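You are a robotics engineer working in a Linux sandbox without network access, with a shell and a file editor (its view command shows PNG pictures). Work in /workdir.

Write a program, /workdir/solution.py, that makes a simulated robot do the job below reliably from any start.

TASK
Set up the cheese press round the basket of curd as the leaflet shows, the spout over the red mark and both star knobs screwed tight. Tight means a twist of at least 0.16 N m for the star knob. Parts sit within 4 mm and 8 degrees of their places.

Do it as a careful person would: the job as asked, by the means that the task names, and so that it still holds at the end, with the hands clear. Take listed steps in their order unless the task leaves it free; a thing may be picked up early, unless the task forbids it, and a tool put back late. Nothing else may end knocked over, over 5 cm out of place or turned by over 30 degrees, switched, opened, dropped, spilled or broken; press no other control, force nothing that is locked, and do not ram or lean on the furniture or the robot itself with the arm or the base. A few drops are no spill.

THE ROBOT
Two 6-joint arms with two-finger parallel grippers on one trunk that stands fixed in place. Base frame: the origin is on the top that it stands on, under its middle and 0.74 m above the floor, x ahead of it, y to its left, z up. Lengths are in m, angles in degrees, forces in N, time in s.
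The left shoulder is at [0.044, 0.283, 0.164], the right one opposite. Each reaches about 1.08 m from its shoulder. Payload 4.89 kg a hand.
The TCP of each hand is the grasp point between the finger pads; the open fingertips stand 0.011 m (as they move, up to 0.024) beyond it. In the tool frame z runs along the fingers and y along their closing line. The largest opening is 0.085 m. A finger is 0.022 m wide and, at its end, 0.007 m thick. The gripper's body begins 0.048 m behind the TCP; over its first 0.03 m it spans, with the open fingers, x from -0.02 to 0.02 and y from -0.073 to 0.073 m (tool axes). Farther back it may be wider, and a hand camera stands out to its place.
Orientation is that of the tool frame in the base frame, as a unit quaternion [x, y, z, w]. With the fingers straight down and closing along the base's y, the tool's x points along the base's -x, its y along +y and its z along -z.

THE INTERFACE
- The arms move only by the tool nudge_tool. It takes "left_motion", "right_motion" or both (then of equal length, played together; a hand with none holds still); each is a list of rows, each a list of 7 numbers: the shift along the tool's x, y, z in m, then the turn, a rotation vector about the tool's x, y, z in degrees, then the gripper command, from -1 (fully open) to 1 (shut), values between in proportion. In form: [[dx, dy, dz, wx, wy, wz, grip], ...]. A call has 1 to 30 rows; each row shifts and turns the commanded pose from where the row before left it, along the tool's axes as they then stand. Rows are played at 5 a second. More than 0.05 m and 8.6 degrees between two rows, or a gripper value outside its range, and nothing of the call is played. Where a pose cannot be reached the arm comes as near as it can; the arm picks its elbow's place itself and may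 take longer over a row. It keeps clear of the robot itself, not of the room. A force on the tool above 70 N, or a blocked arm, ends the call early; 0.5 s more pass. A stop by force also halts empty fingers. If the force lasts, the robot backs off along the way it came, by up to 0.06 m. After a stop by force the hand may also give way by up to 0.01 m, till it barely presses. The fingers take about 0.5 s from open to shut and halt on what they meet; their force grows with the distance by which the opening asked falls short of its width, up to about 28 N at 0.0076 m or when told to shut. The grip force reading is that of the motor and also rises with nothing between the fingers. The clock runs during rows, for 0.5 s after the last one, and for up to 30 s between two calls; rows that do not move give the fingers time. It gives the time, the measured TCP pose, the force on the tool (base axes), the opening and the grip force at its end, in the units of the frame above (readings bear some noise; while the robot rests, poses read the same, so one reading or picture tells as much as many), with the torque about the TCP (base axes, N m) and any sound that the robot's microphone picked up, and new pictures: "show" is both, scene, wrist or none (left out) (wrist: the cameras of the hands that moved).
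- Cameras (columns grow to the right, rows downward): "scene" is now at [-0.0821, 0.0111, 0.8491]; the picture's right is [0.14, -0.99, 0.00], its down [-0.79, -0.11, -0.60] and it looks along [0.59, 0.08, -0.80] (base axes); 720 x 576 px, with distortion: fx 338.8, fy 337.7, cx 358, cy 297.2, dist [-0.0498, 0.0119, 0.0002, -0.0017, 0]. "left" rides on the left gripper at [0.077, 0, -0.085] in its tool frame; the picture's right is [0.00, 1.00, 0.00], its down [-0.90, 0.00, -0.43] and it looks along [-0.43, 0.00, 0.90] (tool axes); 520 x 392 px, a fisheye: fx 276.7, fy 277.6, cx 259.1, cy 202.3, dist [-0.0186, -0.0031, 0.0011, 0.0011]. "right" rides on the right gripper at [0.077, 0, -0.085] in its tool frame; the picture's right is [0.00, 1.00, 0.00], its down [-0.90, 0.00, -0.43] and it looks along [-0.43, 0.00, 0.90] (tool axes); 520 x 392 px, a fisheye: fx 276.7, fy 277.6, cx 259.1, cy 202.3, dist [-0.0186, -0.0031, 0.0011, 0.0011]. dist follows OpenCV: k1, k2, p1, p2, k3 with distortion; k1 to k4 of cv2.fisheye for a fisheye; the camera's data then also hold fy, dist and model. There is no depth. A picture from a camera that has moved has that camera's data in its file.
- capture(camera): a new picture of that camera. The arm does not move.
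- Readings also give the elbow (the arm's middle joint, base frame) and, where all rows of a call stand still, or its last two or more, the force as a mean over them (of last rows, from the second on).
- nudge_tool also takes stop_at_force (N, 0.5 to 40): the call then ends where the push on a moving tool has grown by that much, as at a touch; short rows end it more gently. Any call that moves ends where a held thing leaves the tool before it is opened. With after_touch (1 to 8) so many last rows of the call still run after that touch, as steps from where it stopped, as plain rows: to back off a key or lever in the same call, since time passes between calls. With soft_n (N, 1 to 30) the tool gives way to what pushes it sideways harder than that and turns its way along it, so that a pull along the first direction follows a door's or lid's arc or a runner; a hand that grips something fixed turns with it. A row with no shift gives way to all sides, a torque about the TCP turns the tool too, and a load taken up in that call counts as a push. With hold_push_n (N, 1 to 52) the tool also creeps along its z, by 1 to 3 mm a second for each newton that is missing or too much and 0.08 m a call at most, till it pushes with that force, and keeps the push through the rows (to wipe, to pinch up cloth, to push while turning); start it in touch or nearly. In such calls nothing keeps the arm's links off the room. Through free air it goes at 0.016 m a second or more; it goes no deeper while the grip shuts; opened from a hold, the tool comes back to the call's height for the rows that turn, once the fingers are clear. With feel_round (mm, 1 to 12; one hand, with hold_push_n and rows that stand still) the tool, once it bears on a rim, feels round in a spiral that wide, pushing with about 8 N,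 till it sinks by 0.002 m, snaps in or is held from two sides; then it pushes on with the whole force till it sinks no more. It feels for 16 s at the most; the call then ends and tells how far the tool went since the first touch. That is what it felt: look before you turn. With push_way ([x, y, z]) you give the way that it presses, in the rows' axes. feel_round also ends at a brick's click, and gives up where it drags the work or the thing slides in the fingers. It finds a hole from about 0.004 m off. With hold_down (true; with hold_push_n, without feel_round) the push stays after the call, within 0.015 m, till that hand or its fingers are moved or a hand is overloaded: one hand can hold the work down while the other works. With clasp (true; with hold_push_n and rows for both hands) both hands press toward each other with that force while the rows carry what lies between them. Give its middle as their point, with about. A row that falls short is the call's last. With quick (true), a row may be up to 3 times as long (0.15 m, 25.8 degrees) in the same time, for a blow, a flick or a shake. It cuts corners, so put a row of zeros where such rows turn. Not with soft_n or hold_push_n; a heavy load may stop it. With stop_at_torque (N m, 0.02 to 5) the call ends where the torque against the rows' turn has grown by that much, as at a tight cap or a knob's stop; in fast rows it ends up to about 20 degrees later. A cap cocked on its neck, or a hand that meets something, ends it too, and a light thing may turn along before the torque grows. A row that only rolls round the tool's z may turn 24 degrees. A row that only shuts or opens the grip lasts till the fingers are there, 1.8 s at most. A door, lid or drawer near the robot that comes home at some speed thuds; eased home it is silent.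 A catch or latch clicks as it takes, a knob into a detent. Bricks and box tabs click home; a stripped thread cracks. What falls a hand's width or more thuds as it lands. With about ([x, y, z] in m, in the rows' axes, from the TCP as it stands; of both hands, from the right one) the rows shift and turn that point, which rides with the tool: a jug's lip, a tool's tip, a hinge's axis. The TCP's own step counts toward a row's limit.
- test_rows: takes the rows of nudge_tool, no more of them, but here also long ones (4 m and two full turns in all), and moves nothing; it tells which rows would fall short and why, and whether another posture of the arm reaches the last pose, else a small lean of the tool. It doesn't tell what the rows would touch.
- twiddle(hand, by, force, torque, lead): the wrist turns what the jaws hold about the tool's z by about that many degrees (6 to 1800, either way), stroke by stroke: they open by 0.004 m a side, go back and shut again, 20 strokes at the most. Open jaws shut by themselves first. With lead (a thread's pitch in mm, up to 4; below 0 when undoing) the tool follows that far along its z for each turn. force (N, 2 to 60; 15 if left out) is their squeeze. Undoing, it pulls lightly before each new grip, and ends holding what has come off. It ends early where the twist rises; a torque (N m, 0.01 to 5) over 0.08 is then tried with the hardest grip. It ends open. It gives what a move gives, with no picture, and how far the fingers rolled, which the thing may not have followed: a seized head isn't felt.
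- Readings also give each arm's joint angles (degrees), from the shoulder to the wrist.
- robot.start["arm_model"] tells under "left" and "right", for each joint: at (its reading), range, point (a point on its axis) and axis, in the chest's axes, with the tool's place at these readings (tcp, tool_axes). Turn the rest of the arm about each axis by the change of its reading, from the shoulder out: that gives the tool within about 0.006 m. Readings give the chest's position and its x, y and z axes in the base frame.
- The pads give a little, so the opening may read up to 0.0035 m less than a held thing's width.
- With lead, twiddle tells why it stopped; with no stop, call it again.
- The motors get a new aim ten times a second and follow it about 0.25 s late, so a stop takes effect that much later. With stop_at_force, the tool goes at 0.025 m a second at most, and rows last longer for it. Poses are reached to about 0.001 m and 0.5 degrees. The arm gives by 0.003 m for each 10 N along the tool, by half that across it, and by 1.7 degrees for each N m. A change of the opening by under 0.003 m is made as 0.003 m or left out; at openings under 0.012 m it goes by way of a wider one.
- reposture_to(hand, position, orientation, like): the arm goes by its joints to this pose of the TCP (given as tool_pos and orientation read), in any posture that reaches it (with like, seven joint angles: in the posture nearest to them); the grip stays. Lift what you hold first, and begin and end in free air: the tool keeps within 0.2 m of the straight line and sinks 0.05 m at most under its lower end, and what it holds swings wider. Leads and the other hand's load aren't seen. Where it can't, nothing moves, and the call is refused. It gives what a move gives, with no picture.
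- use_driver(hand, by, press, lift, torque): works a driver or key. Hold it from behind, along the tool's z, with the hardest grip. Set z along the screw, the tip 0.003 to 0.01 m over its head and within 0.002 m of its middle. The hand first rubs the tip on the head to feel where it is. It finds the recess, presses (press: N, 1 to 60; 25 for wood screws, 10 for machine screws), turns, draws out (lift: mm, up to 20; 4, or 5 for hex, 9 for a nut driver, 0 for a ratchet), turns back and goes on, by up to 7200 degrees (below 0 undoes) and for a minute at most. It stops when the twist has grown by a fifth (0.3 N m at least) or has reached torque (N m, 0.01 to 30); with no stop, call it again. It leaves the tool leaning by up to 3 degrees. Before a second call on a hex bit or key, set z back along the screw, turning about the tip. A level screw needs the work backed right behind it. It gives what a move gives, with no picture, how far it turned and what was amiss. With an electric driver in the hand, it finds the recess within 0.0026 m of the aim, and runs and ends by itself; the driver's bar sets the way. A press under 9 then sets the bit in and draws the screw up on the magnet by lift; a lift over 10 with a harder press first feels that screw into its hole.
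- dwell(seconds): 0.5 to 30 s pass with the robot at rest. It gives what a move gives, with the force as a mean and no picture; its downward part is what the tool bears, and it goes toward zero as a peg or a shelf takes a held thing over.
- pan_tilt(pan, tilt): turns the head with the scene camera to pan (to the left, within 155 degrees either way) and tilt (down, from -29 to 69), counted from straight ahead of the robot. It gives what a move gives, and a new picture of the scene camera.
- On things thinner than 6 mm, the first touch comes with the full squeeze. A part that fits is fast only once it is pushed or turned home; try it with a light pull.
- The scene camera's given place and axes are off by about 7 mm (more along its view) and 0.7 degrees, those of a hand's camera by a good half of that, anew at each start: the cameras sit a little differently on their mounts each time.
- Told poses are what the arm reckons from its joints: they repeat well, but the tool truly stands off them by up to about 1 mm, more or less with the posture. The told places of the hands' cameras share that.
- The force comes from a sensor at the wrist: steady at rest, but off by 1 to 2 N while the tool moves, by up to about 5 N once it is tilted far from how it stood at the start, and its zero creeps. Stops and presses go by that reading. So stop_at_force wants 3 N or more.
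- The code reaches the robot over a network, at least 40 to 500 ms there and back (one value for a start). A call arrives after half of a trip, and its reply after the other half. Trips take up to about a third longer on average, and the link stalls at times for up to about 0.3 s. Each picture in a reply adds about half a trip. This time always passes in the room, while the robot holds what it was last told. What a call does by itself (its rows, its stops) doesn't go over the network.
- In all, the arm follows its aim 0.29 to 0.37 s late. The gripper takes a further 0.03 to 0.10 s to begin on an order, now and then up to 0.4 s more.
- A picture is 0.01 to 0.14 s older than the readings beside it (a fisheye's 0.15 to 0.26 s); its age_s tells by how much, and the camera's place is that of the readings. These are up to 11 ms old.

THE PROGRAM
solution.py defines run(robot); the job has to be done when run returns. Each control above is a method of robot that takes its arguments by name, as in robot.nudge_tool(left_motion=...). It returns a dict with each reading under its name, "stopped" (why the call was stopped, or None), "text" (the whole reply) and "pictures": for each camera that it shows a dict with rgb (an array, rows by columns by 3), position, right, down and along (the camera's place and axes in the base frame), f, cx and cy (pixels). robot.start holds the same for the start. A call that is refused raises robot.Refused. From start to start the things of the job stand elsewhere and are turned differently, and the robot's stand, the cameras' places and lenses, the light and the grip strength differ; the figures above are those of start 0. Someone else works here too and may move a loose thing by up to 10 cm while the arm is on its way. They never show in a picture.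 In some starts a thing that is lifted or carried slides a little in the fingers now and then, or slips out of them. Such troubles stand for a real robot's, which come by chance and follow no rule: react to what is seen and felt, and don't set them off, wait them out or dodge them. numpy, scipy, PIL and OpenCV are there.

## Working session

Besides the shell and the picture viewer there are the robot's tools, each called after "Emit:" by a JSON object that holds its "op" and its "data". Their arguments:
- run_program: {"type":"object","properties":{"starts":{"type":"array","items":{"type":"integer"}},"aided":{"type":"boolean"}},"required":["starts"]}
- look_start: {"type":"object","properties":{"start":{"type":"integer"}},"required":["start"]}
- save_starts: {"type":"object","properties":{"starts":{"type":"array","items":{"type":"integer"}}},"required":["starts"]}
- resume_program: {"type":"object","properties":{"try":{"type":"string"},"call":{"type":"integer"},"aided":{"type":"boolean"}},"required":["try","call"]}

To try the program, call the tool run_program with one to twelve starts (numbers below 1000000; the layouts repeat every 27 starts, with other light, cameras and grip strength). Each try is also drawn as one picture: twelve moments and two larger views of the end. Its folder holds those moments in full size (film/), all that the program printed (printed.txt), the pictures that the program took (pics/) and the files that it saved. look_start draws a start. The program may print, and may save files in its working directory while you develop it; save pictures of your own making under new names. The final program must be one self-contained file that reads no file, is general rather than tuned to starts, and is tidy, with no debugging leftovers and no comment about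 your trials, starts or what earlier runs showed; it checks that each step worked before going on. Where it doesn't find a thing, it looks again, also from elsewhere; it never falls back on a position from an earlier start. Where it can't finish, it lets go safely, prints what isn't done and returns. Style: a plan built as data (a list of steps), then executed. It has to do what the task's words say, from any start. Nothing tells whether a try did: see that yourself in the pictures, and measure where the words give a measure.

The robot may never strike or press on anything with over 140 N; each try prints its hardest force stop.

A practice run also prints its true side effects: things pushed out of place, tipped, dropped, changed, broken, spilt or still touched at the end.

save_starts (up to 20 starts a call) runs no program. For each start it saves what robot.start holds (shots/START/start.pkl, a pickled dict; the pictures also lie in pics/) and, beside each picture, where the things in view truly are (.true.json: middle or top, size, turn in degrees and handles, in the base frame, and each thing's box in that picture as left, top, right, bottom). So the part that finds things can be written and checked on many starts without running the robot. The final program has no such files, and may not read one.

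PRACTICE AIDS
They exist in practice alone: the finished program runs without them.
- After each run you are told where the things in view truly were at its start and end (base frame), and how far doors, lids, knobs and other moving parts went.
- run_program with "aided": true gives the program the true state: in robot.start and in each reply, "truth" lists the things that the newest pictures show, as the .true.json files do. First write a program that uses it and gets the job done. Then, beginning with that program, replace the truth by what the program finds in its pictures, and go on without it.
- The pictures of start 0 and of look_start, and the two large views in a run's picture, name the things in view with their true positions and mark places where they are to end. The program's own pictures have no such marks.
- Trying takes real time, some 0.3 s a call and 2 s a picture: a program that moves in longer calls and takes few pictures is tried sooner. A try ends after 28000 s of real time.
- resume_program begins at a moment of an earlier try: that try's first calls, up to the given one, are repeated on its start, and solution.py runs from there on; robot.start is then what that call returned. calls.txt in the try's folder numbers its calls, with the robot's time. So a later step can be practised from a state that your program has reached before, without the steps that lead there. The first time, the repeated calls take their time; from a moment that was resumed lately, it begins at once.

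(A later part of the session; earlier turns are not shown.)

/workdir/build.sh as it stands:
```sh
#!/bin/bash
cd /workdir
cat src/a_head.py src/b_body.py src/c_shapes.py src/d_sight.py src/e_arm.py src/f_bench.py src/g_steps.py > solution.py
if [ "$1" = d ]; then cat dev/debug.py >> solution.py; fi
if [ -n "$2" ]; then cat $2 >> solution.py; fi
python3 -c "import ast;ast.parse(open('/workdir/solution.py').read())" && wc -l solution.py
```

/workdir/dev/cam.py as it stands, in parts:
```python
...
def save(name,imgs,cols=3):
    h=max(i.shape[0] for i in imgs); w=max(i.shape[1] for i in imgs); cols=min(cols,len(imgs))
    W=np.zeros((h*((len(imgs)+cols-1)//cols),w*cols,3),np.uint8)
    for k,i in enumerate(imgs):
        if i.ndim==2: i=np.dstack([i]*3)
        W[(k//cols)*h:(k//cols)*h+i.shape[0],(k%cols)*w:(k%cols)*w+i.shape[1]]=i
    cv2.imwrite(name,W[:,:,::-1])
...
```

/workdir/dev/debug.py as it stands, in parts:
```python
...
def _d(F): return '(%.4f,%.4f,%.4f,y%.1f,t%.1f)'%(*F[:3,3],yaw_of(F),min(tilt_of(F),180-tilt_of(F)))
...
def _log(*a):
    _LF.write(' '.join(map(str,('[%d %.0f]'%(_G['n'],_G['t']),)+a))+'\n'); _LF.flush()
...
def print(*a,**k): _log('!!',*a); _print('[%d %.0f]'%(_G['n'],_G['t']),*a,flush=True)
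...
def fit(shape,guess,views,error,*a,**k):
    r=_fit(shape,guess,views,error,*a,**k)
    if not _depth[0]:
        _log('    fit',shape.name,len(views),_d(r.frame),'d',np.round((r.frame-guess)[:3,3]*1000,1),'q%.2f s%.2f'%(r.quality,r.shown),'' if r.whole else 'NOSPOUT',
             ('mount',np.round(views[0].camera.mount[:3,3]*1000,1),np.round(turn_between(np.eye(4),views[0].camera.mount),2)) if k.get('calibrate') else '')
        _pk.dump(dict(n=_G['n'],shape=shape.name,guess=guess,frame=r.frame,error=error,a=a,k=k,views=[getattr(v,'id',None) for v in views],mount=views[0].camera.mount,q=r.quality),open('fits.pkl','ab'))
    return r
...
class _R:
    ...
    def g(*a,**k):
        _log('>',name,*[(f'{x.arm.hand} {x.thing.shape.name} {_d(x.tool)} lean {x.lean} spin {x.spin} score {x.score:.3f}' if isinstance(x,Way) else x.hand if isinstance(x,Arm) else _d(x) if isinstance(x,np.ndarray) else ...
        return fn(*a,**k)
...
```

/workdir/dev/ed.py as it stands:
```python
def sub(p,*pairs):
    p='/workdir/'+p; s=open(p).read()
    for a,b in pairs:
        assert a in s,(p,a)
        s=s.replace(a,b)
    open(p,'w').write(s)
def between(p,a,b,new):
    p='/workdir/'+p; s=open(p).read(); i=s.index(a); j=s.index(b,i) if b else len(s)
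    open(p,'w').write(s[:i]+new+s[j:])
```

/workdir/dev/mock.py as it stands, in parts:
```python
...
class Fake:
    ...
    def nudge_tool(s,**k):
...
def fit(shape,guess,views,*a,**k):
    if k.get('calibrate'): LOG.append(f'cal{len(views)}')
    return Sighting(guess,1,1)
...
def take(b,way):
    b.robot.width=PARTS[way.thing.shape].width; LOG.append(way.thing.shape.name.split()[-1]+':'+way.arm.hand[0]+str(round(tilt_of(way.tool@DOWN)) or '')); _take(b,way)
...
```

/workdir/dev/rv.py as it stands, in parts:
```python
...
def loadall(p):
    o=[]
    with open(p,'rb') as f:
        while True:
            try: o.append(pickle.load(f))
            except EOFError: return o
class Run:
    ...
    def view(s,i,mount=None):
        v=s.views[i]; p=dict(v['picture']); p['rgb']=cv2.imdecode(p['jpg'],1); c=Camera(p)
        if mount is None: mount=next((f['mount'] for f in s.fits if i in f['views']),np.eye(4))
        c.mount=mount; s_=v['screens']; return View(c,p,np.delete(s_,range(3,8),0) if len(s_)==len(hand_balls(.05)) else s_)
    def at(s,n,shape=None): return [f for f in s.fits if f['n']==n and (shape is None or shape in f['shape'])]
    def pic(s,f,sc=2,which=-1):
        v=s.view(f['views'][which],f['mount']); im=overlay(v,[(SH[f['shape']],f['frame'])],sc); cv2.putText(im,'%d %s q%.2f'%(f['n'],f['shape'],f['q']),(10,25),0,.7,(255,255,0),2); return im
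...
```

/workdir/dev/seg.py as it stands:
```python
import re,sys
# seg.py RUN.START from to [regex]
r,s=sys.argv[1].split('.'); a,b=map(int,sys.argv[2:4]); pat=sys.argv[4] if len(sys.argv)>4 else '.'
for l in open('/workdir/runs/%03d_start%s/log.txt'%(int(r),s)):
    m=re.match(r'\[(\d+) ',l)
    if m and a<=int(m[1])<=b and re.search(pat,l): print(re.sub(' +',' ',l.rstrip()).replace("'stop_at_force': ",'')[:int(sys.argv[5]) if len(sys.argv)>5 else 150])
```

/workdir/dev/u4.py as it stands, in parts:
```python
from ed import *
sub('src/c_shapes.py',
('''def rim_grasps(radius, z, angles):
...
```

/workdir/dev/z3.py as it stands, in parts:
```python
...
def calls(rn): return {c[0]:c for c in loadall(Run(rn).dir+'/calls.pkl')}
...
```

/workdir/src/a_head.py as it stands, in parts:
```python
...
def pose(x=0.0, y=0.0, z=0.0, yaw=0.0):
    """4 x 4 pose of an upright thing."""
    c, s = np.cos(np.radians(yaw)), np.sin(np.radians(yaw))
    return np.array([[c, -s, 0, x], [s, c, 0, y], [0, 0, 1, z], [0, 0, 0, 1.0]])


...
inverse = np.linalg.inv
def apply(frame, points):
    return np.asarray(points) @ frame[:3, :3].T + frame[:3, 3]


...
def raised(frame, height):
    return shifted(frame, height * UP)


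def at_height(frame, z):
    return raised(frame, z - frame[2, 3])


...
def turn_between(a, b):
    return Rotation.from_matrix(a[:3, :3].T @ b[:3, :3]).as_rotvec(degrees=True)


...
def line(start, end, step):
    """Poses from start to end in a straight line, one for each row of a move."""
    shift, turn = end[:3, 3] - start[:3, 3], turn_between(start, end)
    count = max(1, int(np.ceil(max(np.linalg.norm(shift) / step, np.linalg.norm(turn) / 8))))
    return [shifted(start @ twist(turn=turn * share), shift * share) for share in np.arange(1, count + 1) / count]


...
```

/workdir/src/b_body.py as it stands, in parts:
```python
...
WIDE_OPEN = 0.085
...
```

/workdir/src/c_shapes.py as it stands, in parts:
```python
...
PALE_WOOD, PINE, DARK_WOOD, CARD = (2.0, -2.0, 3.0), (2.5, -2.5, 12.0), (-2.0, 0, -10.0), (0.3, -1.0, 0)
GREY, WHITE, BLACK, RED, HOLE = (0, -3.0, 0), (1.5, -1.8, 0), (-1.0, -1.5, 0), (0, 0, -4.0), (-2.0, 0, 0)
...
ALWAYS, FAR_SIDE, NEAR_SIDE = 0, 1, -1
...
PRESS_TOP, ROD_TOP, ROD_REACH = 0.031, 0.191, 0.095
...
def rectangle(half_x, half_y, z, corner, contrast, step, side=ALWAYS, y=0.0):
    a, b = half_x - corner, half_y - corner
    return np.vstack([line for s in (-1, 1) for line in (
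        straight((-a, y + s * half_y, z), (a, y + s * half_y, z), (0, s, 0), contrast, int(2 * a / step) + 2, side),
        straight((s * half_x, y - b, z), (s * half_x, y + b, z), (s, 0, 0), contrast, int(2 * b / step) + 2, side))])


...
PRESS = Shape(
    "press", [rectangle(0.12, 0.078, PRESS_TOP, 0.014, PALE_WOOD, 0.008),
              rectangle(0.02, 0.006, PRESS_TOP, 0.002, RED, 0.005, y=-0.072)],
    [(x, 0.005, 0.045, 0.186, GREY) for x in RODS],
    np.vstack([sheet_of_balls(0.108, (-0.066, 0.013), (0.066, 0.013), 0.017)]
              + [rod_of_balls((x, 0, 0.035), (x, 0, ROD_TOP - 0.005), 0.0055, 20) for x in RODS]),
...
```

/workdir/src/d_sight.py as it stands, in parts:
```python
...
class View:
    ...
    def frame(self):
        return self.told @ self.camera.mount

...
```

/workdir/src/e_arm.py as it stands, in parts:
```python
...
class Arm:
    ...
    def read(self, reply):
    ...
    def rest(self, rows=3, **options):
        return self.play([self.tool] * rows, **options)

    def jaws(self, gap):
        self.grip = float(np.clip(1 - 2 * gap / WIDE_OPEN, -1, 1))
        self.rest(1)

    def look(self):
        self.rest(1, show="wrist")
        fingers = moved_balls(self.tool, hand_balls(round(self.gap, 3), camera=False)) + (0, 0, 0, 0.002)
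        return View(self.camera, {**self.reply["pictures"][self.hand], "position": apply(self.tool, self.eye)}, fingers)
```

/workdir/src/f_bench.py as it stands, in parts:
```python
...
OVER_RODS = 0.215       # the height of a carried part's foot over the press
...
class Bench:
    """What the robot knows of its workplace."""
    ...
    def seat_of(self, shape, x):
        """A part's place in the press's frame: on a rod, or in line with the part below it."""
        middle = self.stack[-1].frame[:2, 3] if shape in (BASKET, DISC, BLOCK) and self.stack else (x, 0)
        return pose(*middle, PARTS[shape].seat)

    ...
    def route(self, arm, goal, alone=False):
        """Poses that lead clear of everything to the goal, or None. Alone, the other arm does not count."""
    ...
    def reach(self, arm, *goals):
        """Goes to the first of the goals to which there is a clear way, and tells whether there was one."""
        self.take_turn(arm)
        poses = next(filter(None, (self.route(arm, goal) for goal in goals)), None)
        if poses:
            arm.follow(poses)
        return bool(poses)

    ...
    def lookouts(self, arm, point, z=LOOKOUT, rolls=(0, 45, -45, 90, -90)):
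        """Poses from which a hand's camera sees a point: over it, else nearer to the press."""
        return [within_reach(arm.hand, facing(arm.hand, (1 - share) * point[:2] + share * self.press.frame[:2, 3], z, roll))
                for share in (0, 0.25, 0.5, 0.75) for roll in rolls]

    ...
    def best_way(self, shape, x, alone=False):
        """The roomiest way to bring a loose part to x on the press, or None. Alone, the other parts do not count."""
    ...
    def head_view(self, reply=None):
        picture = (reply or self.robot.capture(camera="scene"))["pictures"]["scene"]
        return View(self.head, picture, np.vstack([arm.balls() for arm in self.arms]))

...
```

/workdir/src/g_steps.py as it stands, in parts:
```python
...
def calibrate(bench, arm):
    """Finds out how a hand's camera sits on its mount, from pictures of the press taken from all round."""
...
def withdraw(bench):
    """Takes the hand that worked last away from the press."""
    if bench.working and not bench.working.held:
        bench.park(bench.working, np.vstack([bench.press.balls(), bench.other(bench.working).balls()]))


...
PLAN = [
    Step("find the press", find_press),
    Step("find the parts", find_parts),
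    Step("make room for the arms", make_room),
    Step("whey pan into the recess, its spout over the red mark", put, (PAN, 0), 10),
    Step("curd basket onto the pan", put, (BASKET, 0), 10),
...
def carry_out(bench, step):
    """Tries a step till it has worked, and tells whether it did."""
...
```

```bash
cd /workdir/dev; cat rv.py z1.py; cat lib1.py | head -60; python3 seg.py 23.42 90 135 "fit press|>|TOUCH" 170 | head -50
```

```text
import sys
exec(open('/workdir/dev/v0.py').read())
for f in ('e_arm','f_bench','g_steps'): exec(compile(open(f'/workdir/src/{f}.py').read(),f,'exec'))
import glob
SH={s.name:s for s in (PRESS,LEAFLET,PAN,BASKET,DISC,PEG,BLOCK,BORE,BAR,COLLAR,KNOB)}
def loadall(p):
    o=[]
    with open(p,'rb') as f:
        while True:
            try: o.append(pickle.load(f))
            except EOFError: return o
class Run:
    def __init__(s,n):
        s.dir=glob.glob('/workdir/runs/%03d_start%s'%(int(str(n).split('.')[0]),(str(n).split('.')+['*'])[1]))[0]; s.views={v['id']:v for v in loadall(s.dir+'/views.pkl')}; s.fits=loadall(s.dir+'/fits.pkl')
    def view(s,i,mount=None):
        v=s.views[i]; p=dict(v['picture']); p['rgb']=cv2.imdecode(p['jpg'],1); c=Camera(p)
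        if mount is None: mount=next((f['mount'] for f in s.fits if i in f['views']),np.eye(4))
        c.mount=mount; s_=v['screens']; return View(c,p,np.delete(s_,range(3,8),0) if len(s_)==len(hand_balls(.05)) else s_)
    def at(s,n,shape=None): return [f for f in s.fits if f['n']==n and (shape is None or shape in f['shape'])]
    def pic(s,f,sc=2,which=-1):
        v=s.view(f['views'][which],f['mount']); im=overlay(v,[(SH[f['shape']],f['frame'])],sc); cv2.putText(im,'%d %s q%.2f'%(f['n'],f['shape'],f['q']),(10,25),0,.7,(255,255,0),2); return im
if __name__=='__main__':
    R=Run(sys.argv[1]); ims=[]
    for a in sys.argv[2:]:
        n,_,sh=a.partition(':'); fs=R.at(int(n),sh or None)
        if fs: ims.append(R.pic(fs[-1] if sh else fs[0],2 if len(sys.argv)<7 else 1))
        else: ims+=[R.view(i).rgb.astype(np.uint8) for i,v in R.views.items() if v['n']==int(n)]
    save('/workdir/m.png',ims,2 if len(ims)<5 else 3)
exec(open('rv.py').read().split("if __name__")[0])
def crop(R,f,s=4,n=80,z=.03,ov=True):
    v=R.view(f['views'][-1],f['mount']); im=overlay(v,[(SH[f['shape']],f['frame'])] if ov else [],s); c=(v.pixels(apply(f['frame'],[[0,0,z]]))[0]*s).astype(int); im=np.pad(im,((n*s,n*s),(n*s,n*s),(0,0)))
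    im=cv2.resize(im[c[1]:c[1]+2*n*s,c[0]:c[0]+2*n*s],(520,520),interpolation=cv2.INTER_AREA); cv2.putText(im,'%d q%.2f'%(f['n'],f['q']),(10,25),0,.7,(255,255,0),2); return im
if __name__=='__main__':
    ims=[]
    for a in sys.argv[1:]:
        r,n,sh=a.split(':')[:3]; R=Run(r); fs=R.at(int(n),sh); f=fs[int(a.split(':')[3]) if a.count(':')>2 else 0]
        ims.append(crop(R,f,n=int(SH[f['shape']].balls[:,:2].max()*2000+50)))
    save('/workdir/m.png',ims,3)
import pickle
def tool(x,y,z,yaw): return pose(x,y,z,yaw)@DOWN
class Arm:
    def __init__(s, robot, hand, st):
        s.robot,s.hand,s.st=robot,hand,st
        s.aim=s.pose; g=st['r'][hand+'_finger_gap']; s.grip=1.0 if st['r'][hand+'_grip_force']>5 else float(np.clip(1-2*g/.085,-1,1))
    @property
    def pose(s):
        T=np.eye(4); T[:3,:3]=Rotation.from_quat(s.st['r'][s.hand+'_orientation']).as_matrix(); T[:3,3]=s.st['r'][s.hand+'_tool_pos']; return T
    def rows(s,goal,step=.04,astep=8.):
        rv=turn_between(s.aim,goal); d=goal[:3,3]-s.aim[:3,3]
        n=max(1,int(np.ceil(max(np.linalg.norm(d)/step,np.linalg.norm(rv)/astep)-1e-6)))
        return [[*map(float,(s.aim@twist(turn=rv*i/n))[:3,:3].T@d/n),*map(float,rv/n),s.grip] for i in range(n)]
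    def call(s,rows,**kw):
        s.st['r']=s.robot.nudge_tool(**{s.hand+'_motion':rows},**kw); return s.st['r']
    def go(s,goal,step=.04,astep=8.,**kw):
        rows=s.rows(goal,step,astep)
        while rows:
            r=s.call(rows[:30],**kw); rows=rows[30:]
            if r['stopped']: s.aim=s.pose; return False
        if np.linalg.norm(s.pose[:3,3]-goal[:3,3])>.003: s.info('SHORT'); raise SystemError('short')
        s.aim=goal; return True
    def z(s,z,**kw): return s.go(at_height(s.aim,z),**kw)
    def touch(s,z,f=4,step=.002): return s.z(z,step=step,stop_at_force=f)
    def jaw(s,gap):
        s.grip=float(np.clip(1-2*gap/0.085,-1,1)); return s.call([[0,0,0,0,0,0,s.grip]])
    def still(s,n,**kw):
        r=s.call([[0,0,0,0,0,0,s.grip]]*n,**kw); s.aim=s.pose; return r
    def rest(s,t=.5): s.st['r']=s.robot.dwell(seconds=t)
    def info(s,tag):
        r=s.st['r']; h=s.hand
        print(f"{tag:14s} t={r['time']} p={r[h+'_tool_pos']} F={r[h+'_wrist_force']} M={r[h+'_moment']} gap={r[h+'_finger_gap']} gf={r[h+'_grip_force']} stop={(r['stopped'] or '')[:110]}", {k:v for k,v in r.items() if not k.startswith(('left_','right_','left j','right j','chest','head','time','text','pictures','truth','stopped','arm_model'))})
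def U(a): return np.array([np.cos(np.radians(a)),np.sin(np.radians(a))])
OUT=[]
def shot(a,tag):
    r=a.robot.capture(camera=a.hand); r['read']=a.st['r']; r['tag']=tag; r['hand']=a.hand; OUT.append(r); pickle.dump(OUT,open('out.pkl','wb')); return r
def tr(r,n): return [(t['centre'],t['yaw'],t['tilt'],t['foot_top_z']) for t in r['truth'] if n in t['name']]
B=np.array([.4825,.0924]); BY=103.43; SP=BY-90
def show(a,tag):
    r=shot(a,tag); print('    ',[(t['name'][-5:],t['centre'],t['yaw'],t['tilt']) for t in r['truth'] if t['centre'][2]>.09 and 'leaf' not in t['name'] and np.hypot(*(t['centre'][:2]-B))<.12])
def tw(a,by,**k):
    st=a.st; st['r']=a.robot.twiddle(hand=a.hand,by=by,**k); a.aim=a.pose; a.info('tw %d'%by); a.grip=1-2*st['r'][a.hand+'_finger_gap']/.085; print('   ',[l for l in st['r']['text'].split('\n') if not l.startswith(('left','right','chest','head','time'))], yaw_of(a.pose@DOWN)); show(a,'tw')
def exact(a,goal):
    a.go(raised(goal,.02)); a.aim=a.pose; a.go(goal)
[91 188] fit pressing block 1 (0.5195,0.2017,0.0151,y3.9,t0.0) d [-0.3 -0.2 -0.4] q0.82 s1.00
[93 191] > insert right pressing block (0.5195,0.2017,0.0695,y-116.1,t0.0) lean 0 spin 300 score 0.055
[95 196] fit pressing block 1 (0.3465,0.0671,0.2342,y73.7,t0.3) d [-0.2 -0.2 -0.3] q0.81 s0.95
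[95 196] fit pressing block 1 (0.3465,0.0671,0.2342,y73.7,t0.3) d [-0.2 -0.2 3.7] q0.81 s0.95
[95 196] fit pressing block 1 (0.3464,0.0670,0.2245,y73.7,t0.3) d [-0.3 -0.3 -2. ] q0.41 s0.95
[95 196] fit pressing block 1 (0.3464,0.0670,0.2244,y73.7,t0.3) d [-0.3 -0.3 1.9] q0.39 s0.95
[95 196] fit pressing block 1 (0.3466,0.0670,0.2345,y73.7,t0.3) d [-0.1 -0.3 0. ] q0.81 s0.95
[95 196] fit press 1 (0.3463,0.0674,-0.0000,y43.5,t0.0) d [ 0.2 0. -0. ] q0.83 s0.96
[98 204] fit pressing block 1 (0.3461,0.0680,0.1351,y-16.4,t0.3) d [-0.1 0.1 -0.6] q0.85 s0.93
[98 204] fit pressing block 1 (0.3461,0.0680,0.1351,y-16.4,t0.3) d [-0.1 0.1 3.4] q0.85 s0.93
[98 204] fit pressing block 1 (0.3460,0.0681,0.1295,y-16.4,t0.3) d [-0.2 0.2 1.9] q0.45 s0.95
[98 204] fit pressing block 1 (0.3459,0.0682,0.1263,y-16.4,t0.3) d [-0.3 0.3 2.7] q0.38 s0.95
[98 204] fit pressing block 1 (0.3458,0.0676,0.1357,y-16.4,t0.3) d [-0.4 -0.3 -0. ] q0.81 s0.95
[98 204] fit press 2 (0.3462,0.0673,-0.0002,y43.4,t0.0) d [-0. -0.1 -0.2] q0.85 s0.82
[99 205] settle [-0.2 -0.5 4.7] -> [ 0.8 -0.6 -0. ] [ 0.04 0.51 -0.17]
[100 206] settle [ 0.8 -0.6 -0. ] -> [-0.4 0.5 -0. ] [-0.06 -0.15 0.34]
[101 207] settle [-0.4 0.5 -0. ] -> [-0.5 0.5 -0.2] [-0.06 -0.15 -0.17]
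[102 208] settle [-0.5 0.5 -0.2] -> [ 0.8 -0.5 0.4] [ 0.25 -0.02 0.09]
[103 213] r nudge 24 {4.0} [0.3474, 0.0679, 0.1467] F [0.2, 0.3, 0.9] Mz -0.03 gap 0.0389 TOUCH
[105 216] > check_seat right (0.0001,0.0008,0.0930,y-60.0,t0.0)
[106 217] fit press 1 (0.3464,0.0675,-0.0000,y43.4,t0.0) d [ 0.1 0.2 -0. ] q0.83 s0.96
[106 217] > carry_out cross bar over both rods
[106 217] > take right cross bar (0.6191,0.2879,0.0490,y137.0,t0.0) lean 0 spin 180 score 0.054
[116 234] > insert right cross bar (0.6193,0.2875,0.0490,y137.1,t0.0) lean 0 spin 180 score 0.054
[118 241] fit press 1 (0.3460,0.0675,-0.0000,y43.5,t0.0) d [-0.4 0. -0. ] q0.86 s0.74
[121 247] fit press 2 (0.3461,0.0675,-0.0001,y43.5,t0.0) d [ 0.2 -0.1 -0.1] q0.88 s0.59
[122 248] settle [-0.2 0.3 3.6] -> [-0.3 0.5 -0.3] [-0.15 0.06 0.27]
[123 254] r nudge 30 {4.0} [0.3464, 0.0671, 0.1683] F [0.3, 0.1, 0.9] Mz -0.02 gap 0.04 TOUCH
[125 257] > check_seat right (0.0000,0.0000,0.1430,y180.0,t0.0)
[126 258] fit press 1 (0.3461,0.0677,-0.0001,y43.4,t0.0) d [-0. 0.2 -0.1] q0.89 s0.60
[126 258] > carry_out first thrust collar onto its rod
[126 258] > take right thrust collar (0.1735,-0.0365,0.0425,y-120.1,t0.0) lean 0 spin 300 score 0.055
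```

```bash
cd /workdir/dev; cat v0.py; python3 seg.py 23.42 136 175 "fit press |>|TOUCH|T cheese|T press " 150 | head -24; python3 - <<'E'
exec(open('rv.py').read().split("if __name__")[0])
R=Run('23.42'); C=loadall(R.dir+'/calls.pkl')
for c in C:
    if c[3].get('truth'):
        for t in c[3]['truth']:
            if 'press' in t['name'] and 'pressing' not in t['name']: print(c[0],t); break
        else: continue
        break
ims=[]
for n in (121,):
    f=R.at(n,'press')[-1]
    for w in (0,-1): ims.append(R.pic(f,2,w))
save('/workdir/m.png',ims,2)
E
```

```text
import sys,time,pickle
for f in ('a_head','b_body','c_shapes','d_sight'): exec(compile(open(f'/workdir/src/{f}.py').read(),f,'exec'))
from cam import truth,start,save
np.set_printoptions(legacy='1.25',precision=4,suppress=True,linewidth=160)
def tool_of(r,h):
    T=np.eye(4); T[:3,:3]=Rotation.from_quat(r[h+'_orientation']).as_matrix(); T[:3,3]=r[h+'_tool_pos']; return T
def body(r):
    b=[]
    for h in SIDE:
        T=tool_of(r,h); j=np.delete(r[h+'_joint angles'],2)
        b+=[arm_balls(h,j),moved_balls(T,hand_balls(round(r[h+'_finger_gap'],3)))]
    return np.vstack(b)
def overlay(view,items,s=2,img=None):
    if img is None: img=cv2.resize(view.rgb.astype(np.uint8),None,fx=s,fy=s,interpolation=cv2.INTER_CUBIC)
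    for shape,frame in items:
        pts,found,across,st,_=match_edges(view,shape,frame,2,NO_BALLS)
        if not len(pts): continue
        q=view.pixels(apply(frame,pts)); ok=(abs(((q-found)*across).sum(1))<1)&(st>.2)
        for p,o in zip((q+.5)*s-.5,ok): cv2.circle(img,tuple(int(v*16) for v in p),16,(0,255,0) if o else (255,0,255),-1,cv2.LINE_AA,4)
    return img
def desc(s): return '(%.4f,%.4f,%.4f,%.1f) q%.2f s%.2f'%(*s.frame[:3,3],yaw_of(s.frame),s.quality,s.shown)
[136 273] > insert right thrust collar (0.1728,-0.0374,0.0424,y-120.3,t0.0) lean 0 spin 300 score 0.055
[138 278] fit press 1 (0.3458,0.0672,0.0000,y43.5,t0.0) d [-0.3 -0.5 0. ] q0.79 s0.57
[141 283] fit press 2 (0.3458,0.0672,0.0000,y43.6,t0.0) d [ 0.1 -0.1 0. ] q0.78 s0.49
[142 284] settle [-0.3 -0.9 4.2] -> [-0.1 0.3 0.1] [-0.11 -0.04 -0.03]
[143 286] r nudge 16 {4.0} [0.2771, 0.0017, 0.2154] F [0.1, -0.7, -0.1] Mz 0.0 gap 0.0259 TOUCH
[146 289] fit press 1 (0.3427,0.0640,-0.0000,y43.6,t0.0) d [-3.2 -3.1 -0. ] q0.69 s0.47
[147 290] settle [3.1 3.3 4.4] -> [ 0.6 -0.2 -0.3] [-0.26 0.02 -0.15]
[148 291] settle [ 0.6 -0.2 -0.3] -> [-0.3 1. -0.3] [ 0.17 -0.43 -0.15]
[149 292] settle [-0.3 1. -0.3] -> [-0.4 -0.2 -0.3] [-0.26 0.02 0.32]
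[150 293] settle [-0.4 -0.2 -0.3] -> [ 0.7 -0.4 0.6] [ 0.23 0.34 -0.15]
[151 294] r nudge 17 {4.0} [0.2747, -0.0013, 0.2175] F [0.9, -0.4, 0.7] Mz -0.02 gap 0.0259 TOUCH
[154 297] fit press 1 (0.3417,0.0632,-0.0001,y43.6,t0.0) d [-1. -0.8 -0.1] q0.73 s0.44
[155 298] settle [-0.8 -0.5 4. ] -> [ 0.5 0.3 -0.2] [-0.26 0.02 0.29]
[156 299] settle [ 0.5 0.3 -0.2] -> [-0.4 0.4 -0.3] [ 0.19 0.45 -0.18]
[157 300] settle [-0.4 0.4 -0.3] -> [ 0.6 -0.5 0.9] [-0.26 0.02 0.29]
[158 301] settle [ 0.6 -0.5 0.9] -> [-0.3 0.5 -0.3] [ 0.17 -0.43 -0.18]
[159 302] r nudge 16 {4.0} [0.2735, -0.0007, 0.2173] F [0.4, -0.5, 0.3] Mz -0.02 gap 0.0259 TOUCH
[162 305] fit press 1 (0.3425,0.0632,-0.0000,y43.5,t0.0) d [ 0.8 -0.1 -0. ] q0.74 s0.41
[163 306] settle [ 0.3 -0.9 3.7] -> [ 0.2 -0.8 0.6] [-0.11 -0.04 -0.28]
[164 307] settle [ 0.2 -0.8 0.6] -> [ 0.3 0.3 -0.8] [0.23 0.34 0.18]
[165 308] r nudge 16 {4.0} [0.2739, -0.0002, 0.2174] F [0.4, -0.4, 1.0] Mz -0.02 gap 0.0259 TOUCH
[168 311] fit press 1 (0.3419,0.0632,-0.0001,y43.6,t0.0) d [-0.5 0.1 -0.1] q0.75 s0.43
[169 312] settle [ 0.6 -0.9 3.9] -> [0.9 0.3 0.1] [-0.26 0.02 -0.15]
[170 313] settle [0.9 0.3 0.1] -> [-0.2 0.3 0.1] [-0.26 0.02 0.32]
1 {'name': 'cheese press base', 'centre': [0.346, 0.067, 0.096], 'size': [0.24, 0.156, 0.191], 'yaw': 44.0, 'tilt': 0, 'foot_top_z': [0.0, 0.191]}
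```

View /workdir/m.png

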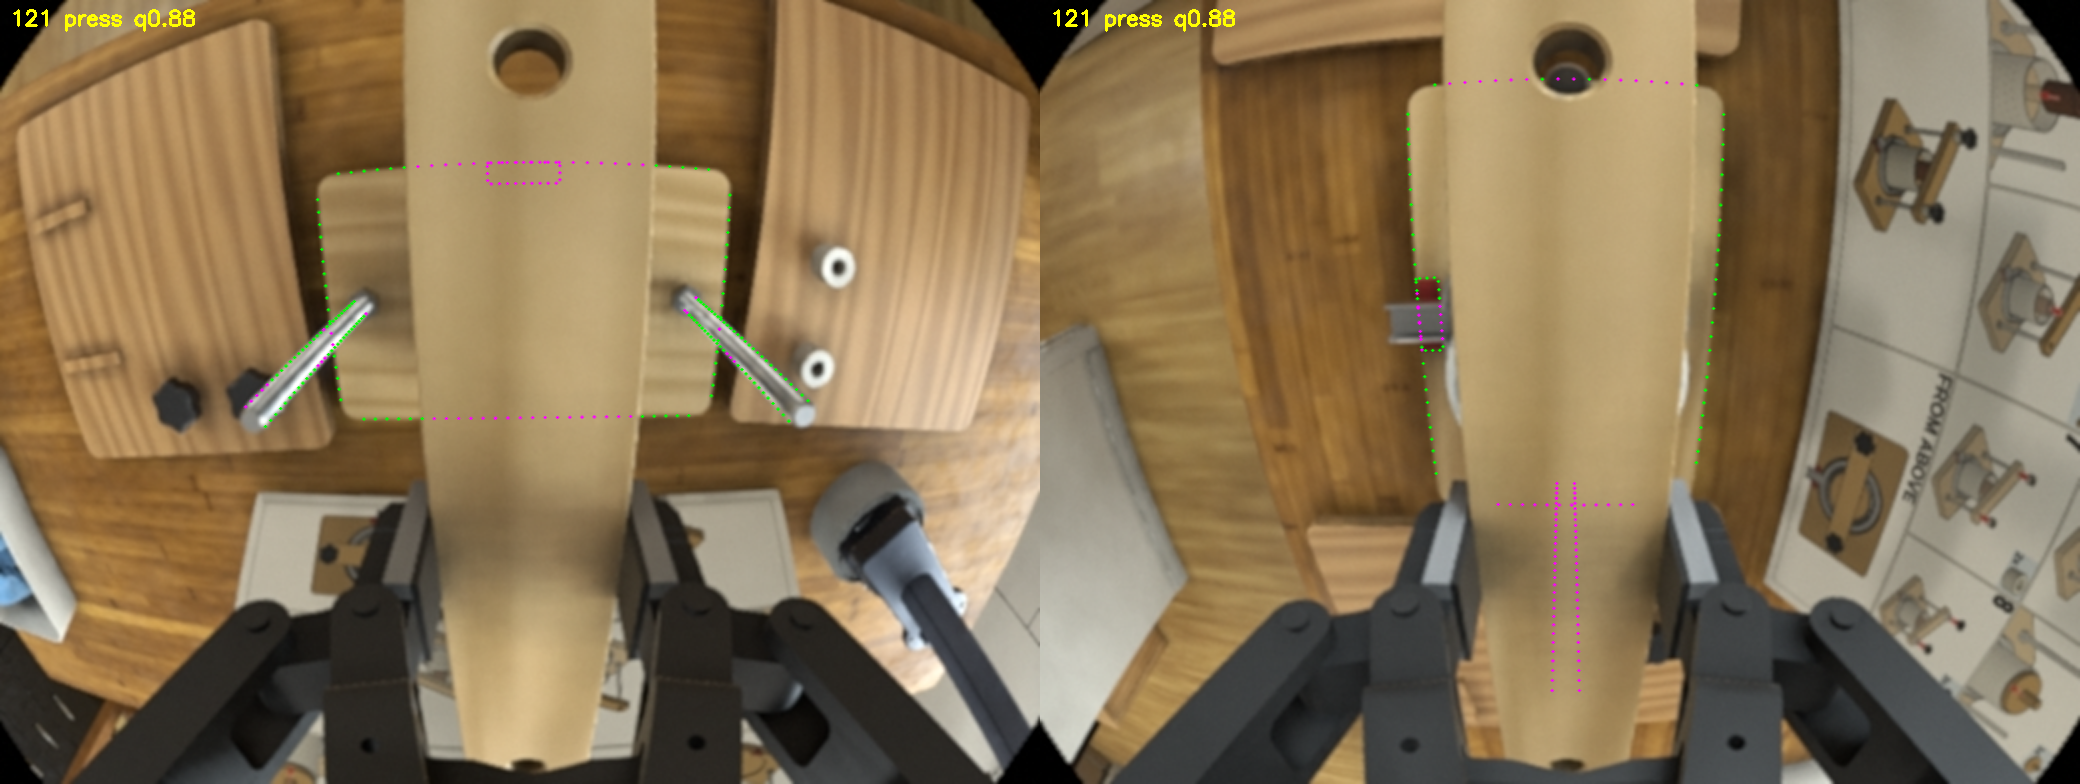

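```bash
cd /workdir/dev; cat > x1.py <<'E'
exec(open('rv.py').read().split("if __name__")[0])
from multiprocessing import Pool
mark=PRESS.rims[1]
def variant(z,half=0):
    return replace(PRESS,rims=[rectangle(0.12,0.078,PRESS_TOP,0.014,PALE_WOOD,0.008,FAR_SIDE),rectangle(0.12-half,0.078-half,z,0.014,PALE_WOOD,0.008,NEAR_SIDE),mark])
V={'old':PRESS,'far':replace(PRESS,rims=[rectangle(0.12,0.078,PRESS_TOP,0.014,PALE_WOOD,0.008,FAR_SIDE),mark])}
for z in (0,0.003,0.006,0.009): V['z%g'%z]=variant(z)
def job(d):
    R=Run(d); C=loadall(R.dir+'/calls.pkl'); T={c[0]:t for c in C for t in c[3].get('truth') or [] if t['name']=='cheese press base'}
    out=[]; done=set()
    ref=None
    for f in R.fits:
        if f['shape']!='press' or f['k'].get('calibrate') or f['n'] not in T or f['n'] in done or f['views'][-1] is None: continue
        done.add(f['n']); v=R.view(f['views'][-1],f['mount'])
        if not v.camera.fisheye: continue
        t=T[f['n']]; g=f['frame'].copy(); g[:2,3]=t['centre'][:2]
        eye=apply(inverse(g),v.frame[:3,3]); side=max(abs(eye[0])-.12,abs(eye[1])-.078)
        if side<0.005: continue
        e=[]
        for k,s in V.items():
            r=fit(s,g,[v],0.005,**f['k']); e.append([*(r.frame[:2,3]-g[:2,3]),r.quality])
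        out.append((d,f['n'],side,np.array(e)))
    return out
if __name__=='__main__':
    ds=['%d.%s'%(int(p.split('/')[-1][:3]),p.split('start')[-1]) for p in sorted(glob.glob('/workdir/runs/02[23]_start*'))]
    O=sum(Pool(2).map(job,ds),[]); pickle.dump(O,open('x1.pkl','wb'))
    E=np.array([o[3] for o in O]); print(len(O))
    for i,k in enumerate(V):
        e=np.hypot(E[:,i,0],E[:,i,1])*1000; print(k,np.percentile(e,[50,80,90,97,100]).round(1),'q',E[:,i,2].mean().round(3))
E
time python3 x1.py
```

```text
183
old [1.1 4.1 4.8 5.3 6.1] q 0.69
far [0.7 1.2 1.5 1.7 7. ] q 0.689
z0 [0.8 1.2 1.4 1.8 2.9] q 0.739
z0.003 [0.7 1.1 1.3 1.6 2.6] q 0.735
z0.006 [0.7 1.1 1.4 1.7 2.2] q 0.729
z0.009 [1.  1.4 1.6 2.  4.3] q 0.719
real	0m57.838s
user	1m50.413s
sys	0m4.101s
```

```bash
cd /workdir/dev; python3 - <<'E'
from ed import *
sub('src/c_shapes.py',('''    "press", [rectangle(0.12, 0.078, PRESS_TOP, 0.014, PALE_WOOD, 0.008),
              rectangle(0.02, 0.006, PRESS_TOP, 0.002, RED, 0.005, y=-0.072)],''','''    "press", [rectangle(0.12, 0.078, z, 0.014, PALE_WOOD, 0.008, side) for z, side in ((PRESS_TOP, FAR_SIDE), (0.002, NEAR_SIDE))]
    + [rectangle(0.02, 0.006, PRESS_TOP, 0.002, RED, 0.005, y=-0.072)],'''))
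E
python3 drops.py 22 23 2>&1 | tail -20; grep -h "left the tool" ../runs/0{17,18,19,20,21}_start*/log.txt | wc -l; python3 - <<'E'
import glob,re,collections
c=collections.defaultdict(list)
for p in glob.glob('/workdir/runs/02[23]_start*/log.txt'):
    for seg in open(p).read().split('> insert')[1:]:
        seg=re.split(r'> (check_seat|carry_out|put_back)',seg)[0]
        c[' '.join(seg.split()[1:3])].append(len(re.findall(r'fit press ',seg))-1)
for k,v in c.items(): print(k,sorted(collections.Counter(v).items()))
E
```

```text
022_start0 150 cross bar dt 1.4 tool moved [-0.001  0.     0.032] -> (array([0.  , 0.01, 0.  ]), 'tilt', 0, [0.024, 0.044])
022_start1 53 curd basket dt 4.2 tool moved [0.066 0.045 0.188] -> (array([-0.01 ,  0.034,  0.   ]), 'tilt', 0, [0.016, 0.106])
022_start1 108 pressing block dt 4.7 tool moved [-0.039 -0.062  0.219] -> (array([-0.257, -0.016, -0.021]), 'tilt', 90, [-0.006, 0.046])
022_start4 31 whey pan dt 2.7 tool moved [0.    0.    0.045] -> (array([0.002, 0.012, 0.   ]), 'tilt', 0, [0.016, 0.038])
022_start4 66 curd basket dt 1.8 tool moved [-0.     0.     0.045] -> (array([-0.001,  0.003,  0.   ]), 'tilt', 0, [0.016, 0.106])
022_start4 101 pressing disc dt 4.3 tool moved [-0.036 -0.021  0.213] -> (array([0., 0., 0.]), 'tilt', 0, [0.016, 0.062])
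022_start7 102 whey pan dt 8.1 tool moved [0.084 0.119 0.233] -> (array([0.012, 0.189, 0.017]), 'tilt', 2, [0.03, 0.058])
022_start9 113 cross bar dt 1.7 tool moved [-0.     0.     0.033] -> (array([0., 0., 0.]), 'tilt', 0, [0.024, 0.044])
023_start37 167 thrust collar dt 3.7 tool moved [0.005 0.03  0.093] -> None
023_start37 179 thrust collar dt 4.9 tool moved [0.031 0.047 0.22 ] -> None
023_start43 47 whey pan dt 3.9 tool moved [0.002 0.006 0.193] -> (array([-0.059, -0.126, -0.004]), 'tilt', 9, [-0.001, 0.046])
023_start44 120 cross bar dt 2.4 tool moved [-0.004 -0.004  0.043] -> (array([-0.001,  0.001,  0.   ]), 'tilt', 0, [0.024, 0.044])
023_start46 129 pressing block dt 1.6 tool moved [-0.001  0.     0.039] -> (array([-0.004, -0.006,  0.   ]), 'tilt', 0, [0.016, 0.066])
023_start51 116 cross bar dt 3.7 tool moved [-0.018 -0.021  0.133] -> (array([-0.006, -0.004,  0.   ]), 'tilt', 0, [0.024, 0.044])
0
whey pan [(-1, 4), (1, 16), (2, 4), (3, 2), (8, 1)]
curd basket [(-1, 1), (1, 22)]
pressing disc [(-1, 1), (1, 22)]
pressing block [(-1, 1), (1, 21)]
cross bar [(-1, 1), (1, 20), (2, 1)]
thrust collar [(-1, 2), (1, 35), (2, 2), (4, 1), (6, 1), (9, 1), (14, 1), (18, 1)]
star knob [(1, 38), (2, 1), (3, 1)]grep: ../runs/017_start*/log.txt: No such file or directory
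grep: ../runs/018_start*/log.txt: No such file or directory
grep: ../runs/019_start*/log.txt: No such file or directory
grep: ../runs/020_start*/log.txt: No such file or directory
grep: ../runs/021_start*/log.txt: No such file or directory
```

```bash
cd /workdir; cat > dev/dropstat.py <<'E'


# ======== DROP STATISTICS (dev only)
def let_fall(bench,shape,x):
    rng=np.random.default_rng(int(abs(bench.press.frame[0,3])*1e6)+len(bench.wanted))
    try:
        way=bench.best_way(shape,x)
        if way is None: return
        arm=way.arm; calibrate(bench,arm); take(bench,way)
        goal=at_height(bench.press.frame@bench.seat_of(shape,x)@pose(yaw=way.spin),OVER_RODS+.02)@inverse(arm.held.frame)
        poses=bench.route(arm,goal) or line(arm.tool,raised(arm.tool,.2),.03)
        k=int(rng.integers(2,min(len(poses),18)))
        opened=float(1-2*(arm.gap+.007)/WIDE_OPEN)
        rows=[[*map(float,apply(inverse(a),b[:3,3])),*map(float,turn_between(a,b)),1.0 if i<k else opened] for i,(a,b) in enumerate(zip([arm.tool]+poses,poses))][:k+4]
        _log('DROP',shape.name,k,len(poses),_d(way.thing.frame),_d(poses[k]))
        arm.read(bench.robot.nudge_tool(**{arm.hand+'_motion':rows})); arm.grip=opened; arm.held=None
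        arm.jaws(.06); arm.rest(10)
        for rolls in ((0,45,-45),(90,-90)):
            if bench.reach(arm,*bench.lookouts(arm,poses[k][:3,3],rolls=rolls)): arm.look()
        bench.head_view()
    except Setback as e:
        for a in bench.arms:
            if a.held: a.held=None; a.jaws(.06)
        _log('failed',e)
    finally: bench.wanted.remove((shape,x))
def run2(robot):
    bench=Bench(robot,[s.arguments for s in PLAN if s.action is put])
    for s in PLAN[:2]: carry_out(bench,s)
    for a in list(bench.wanted)[::-1]: let_fall(bench,*a)
    withdraw(bench); bench.head_view()
_run=run2
E
./build.sh d dev/dropstat.py
```

```text
1575 solution.py
```

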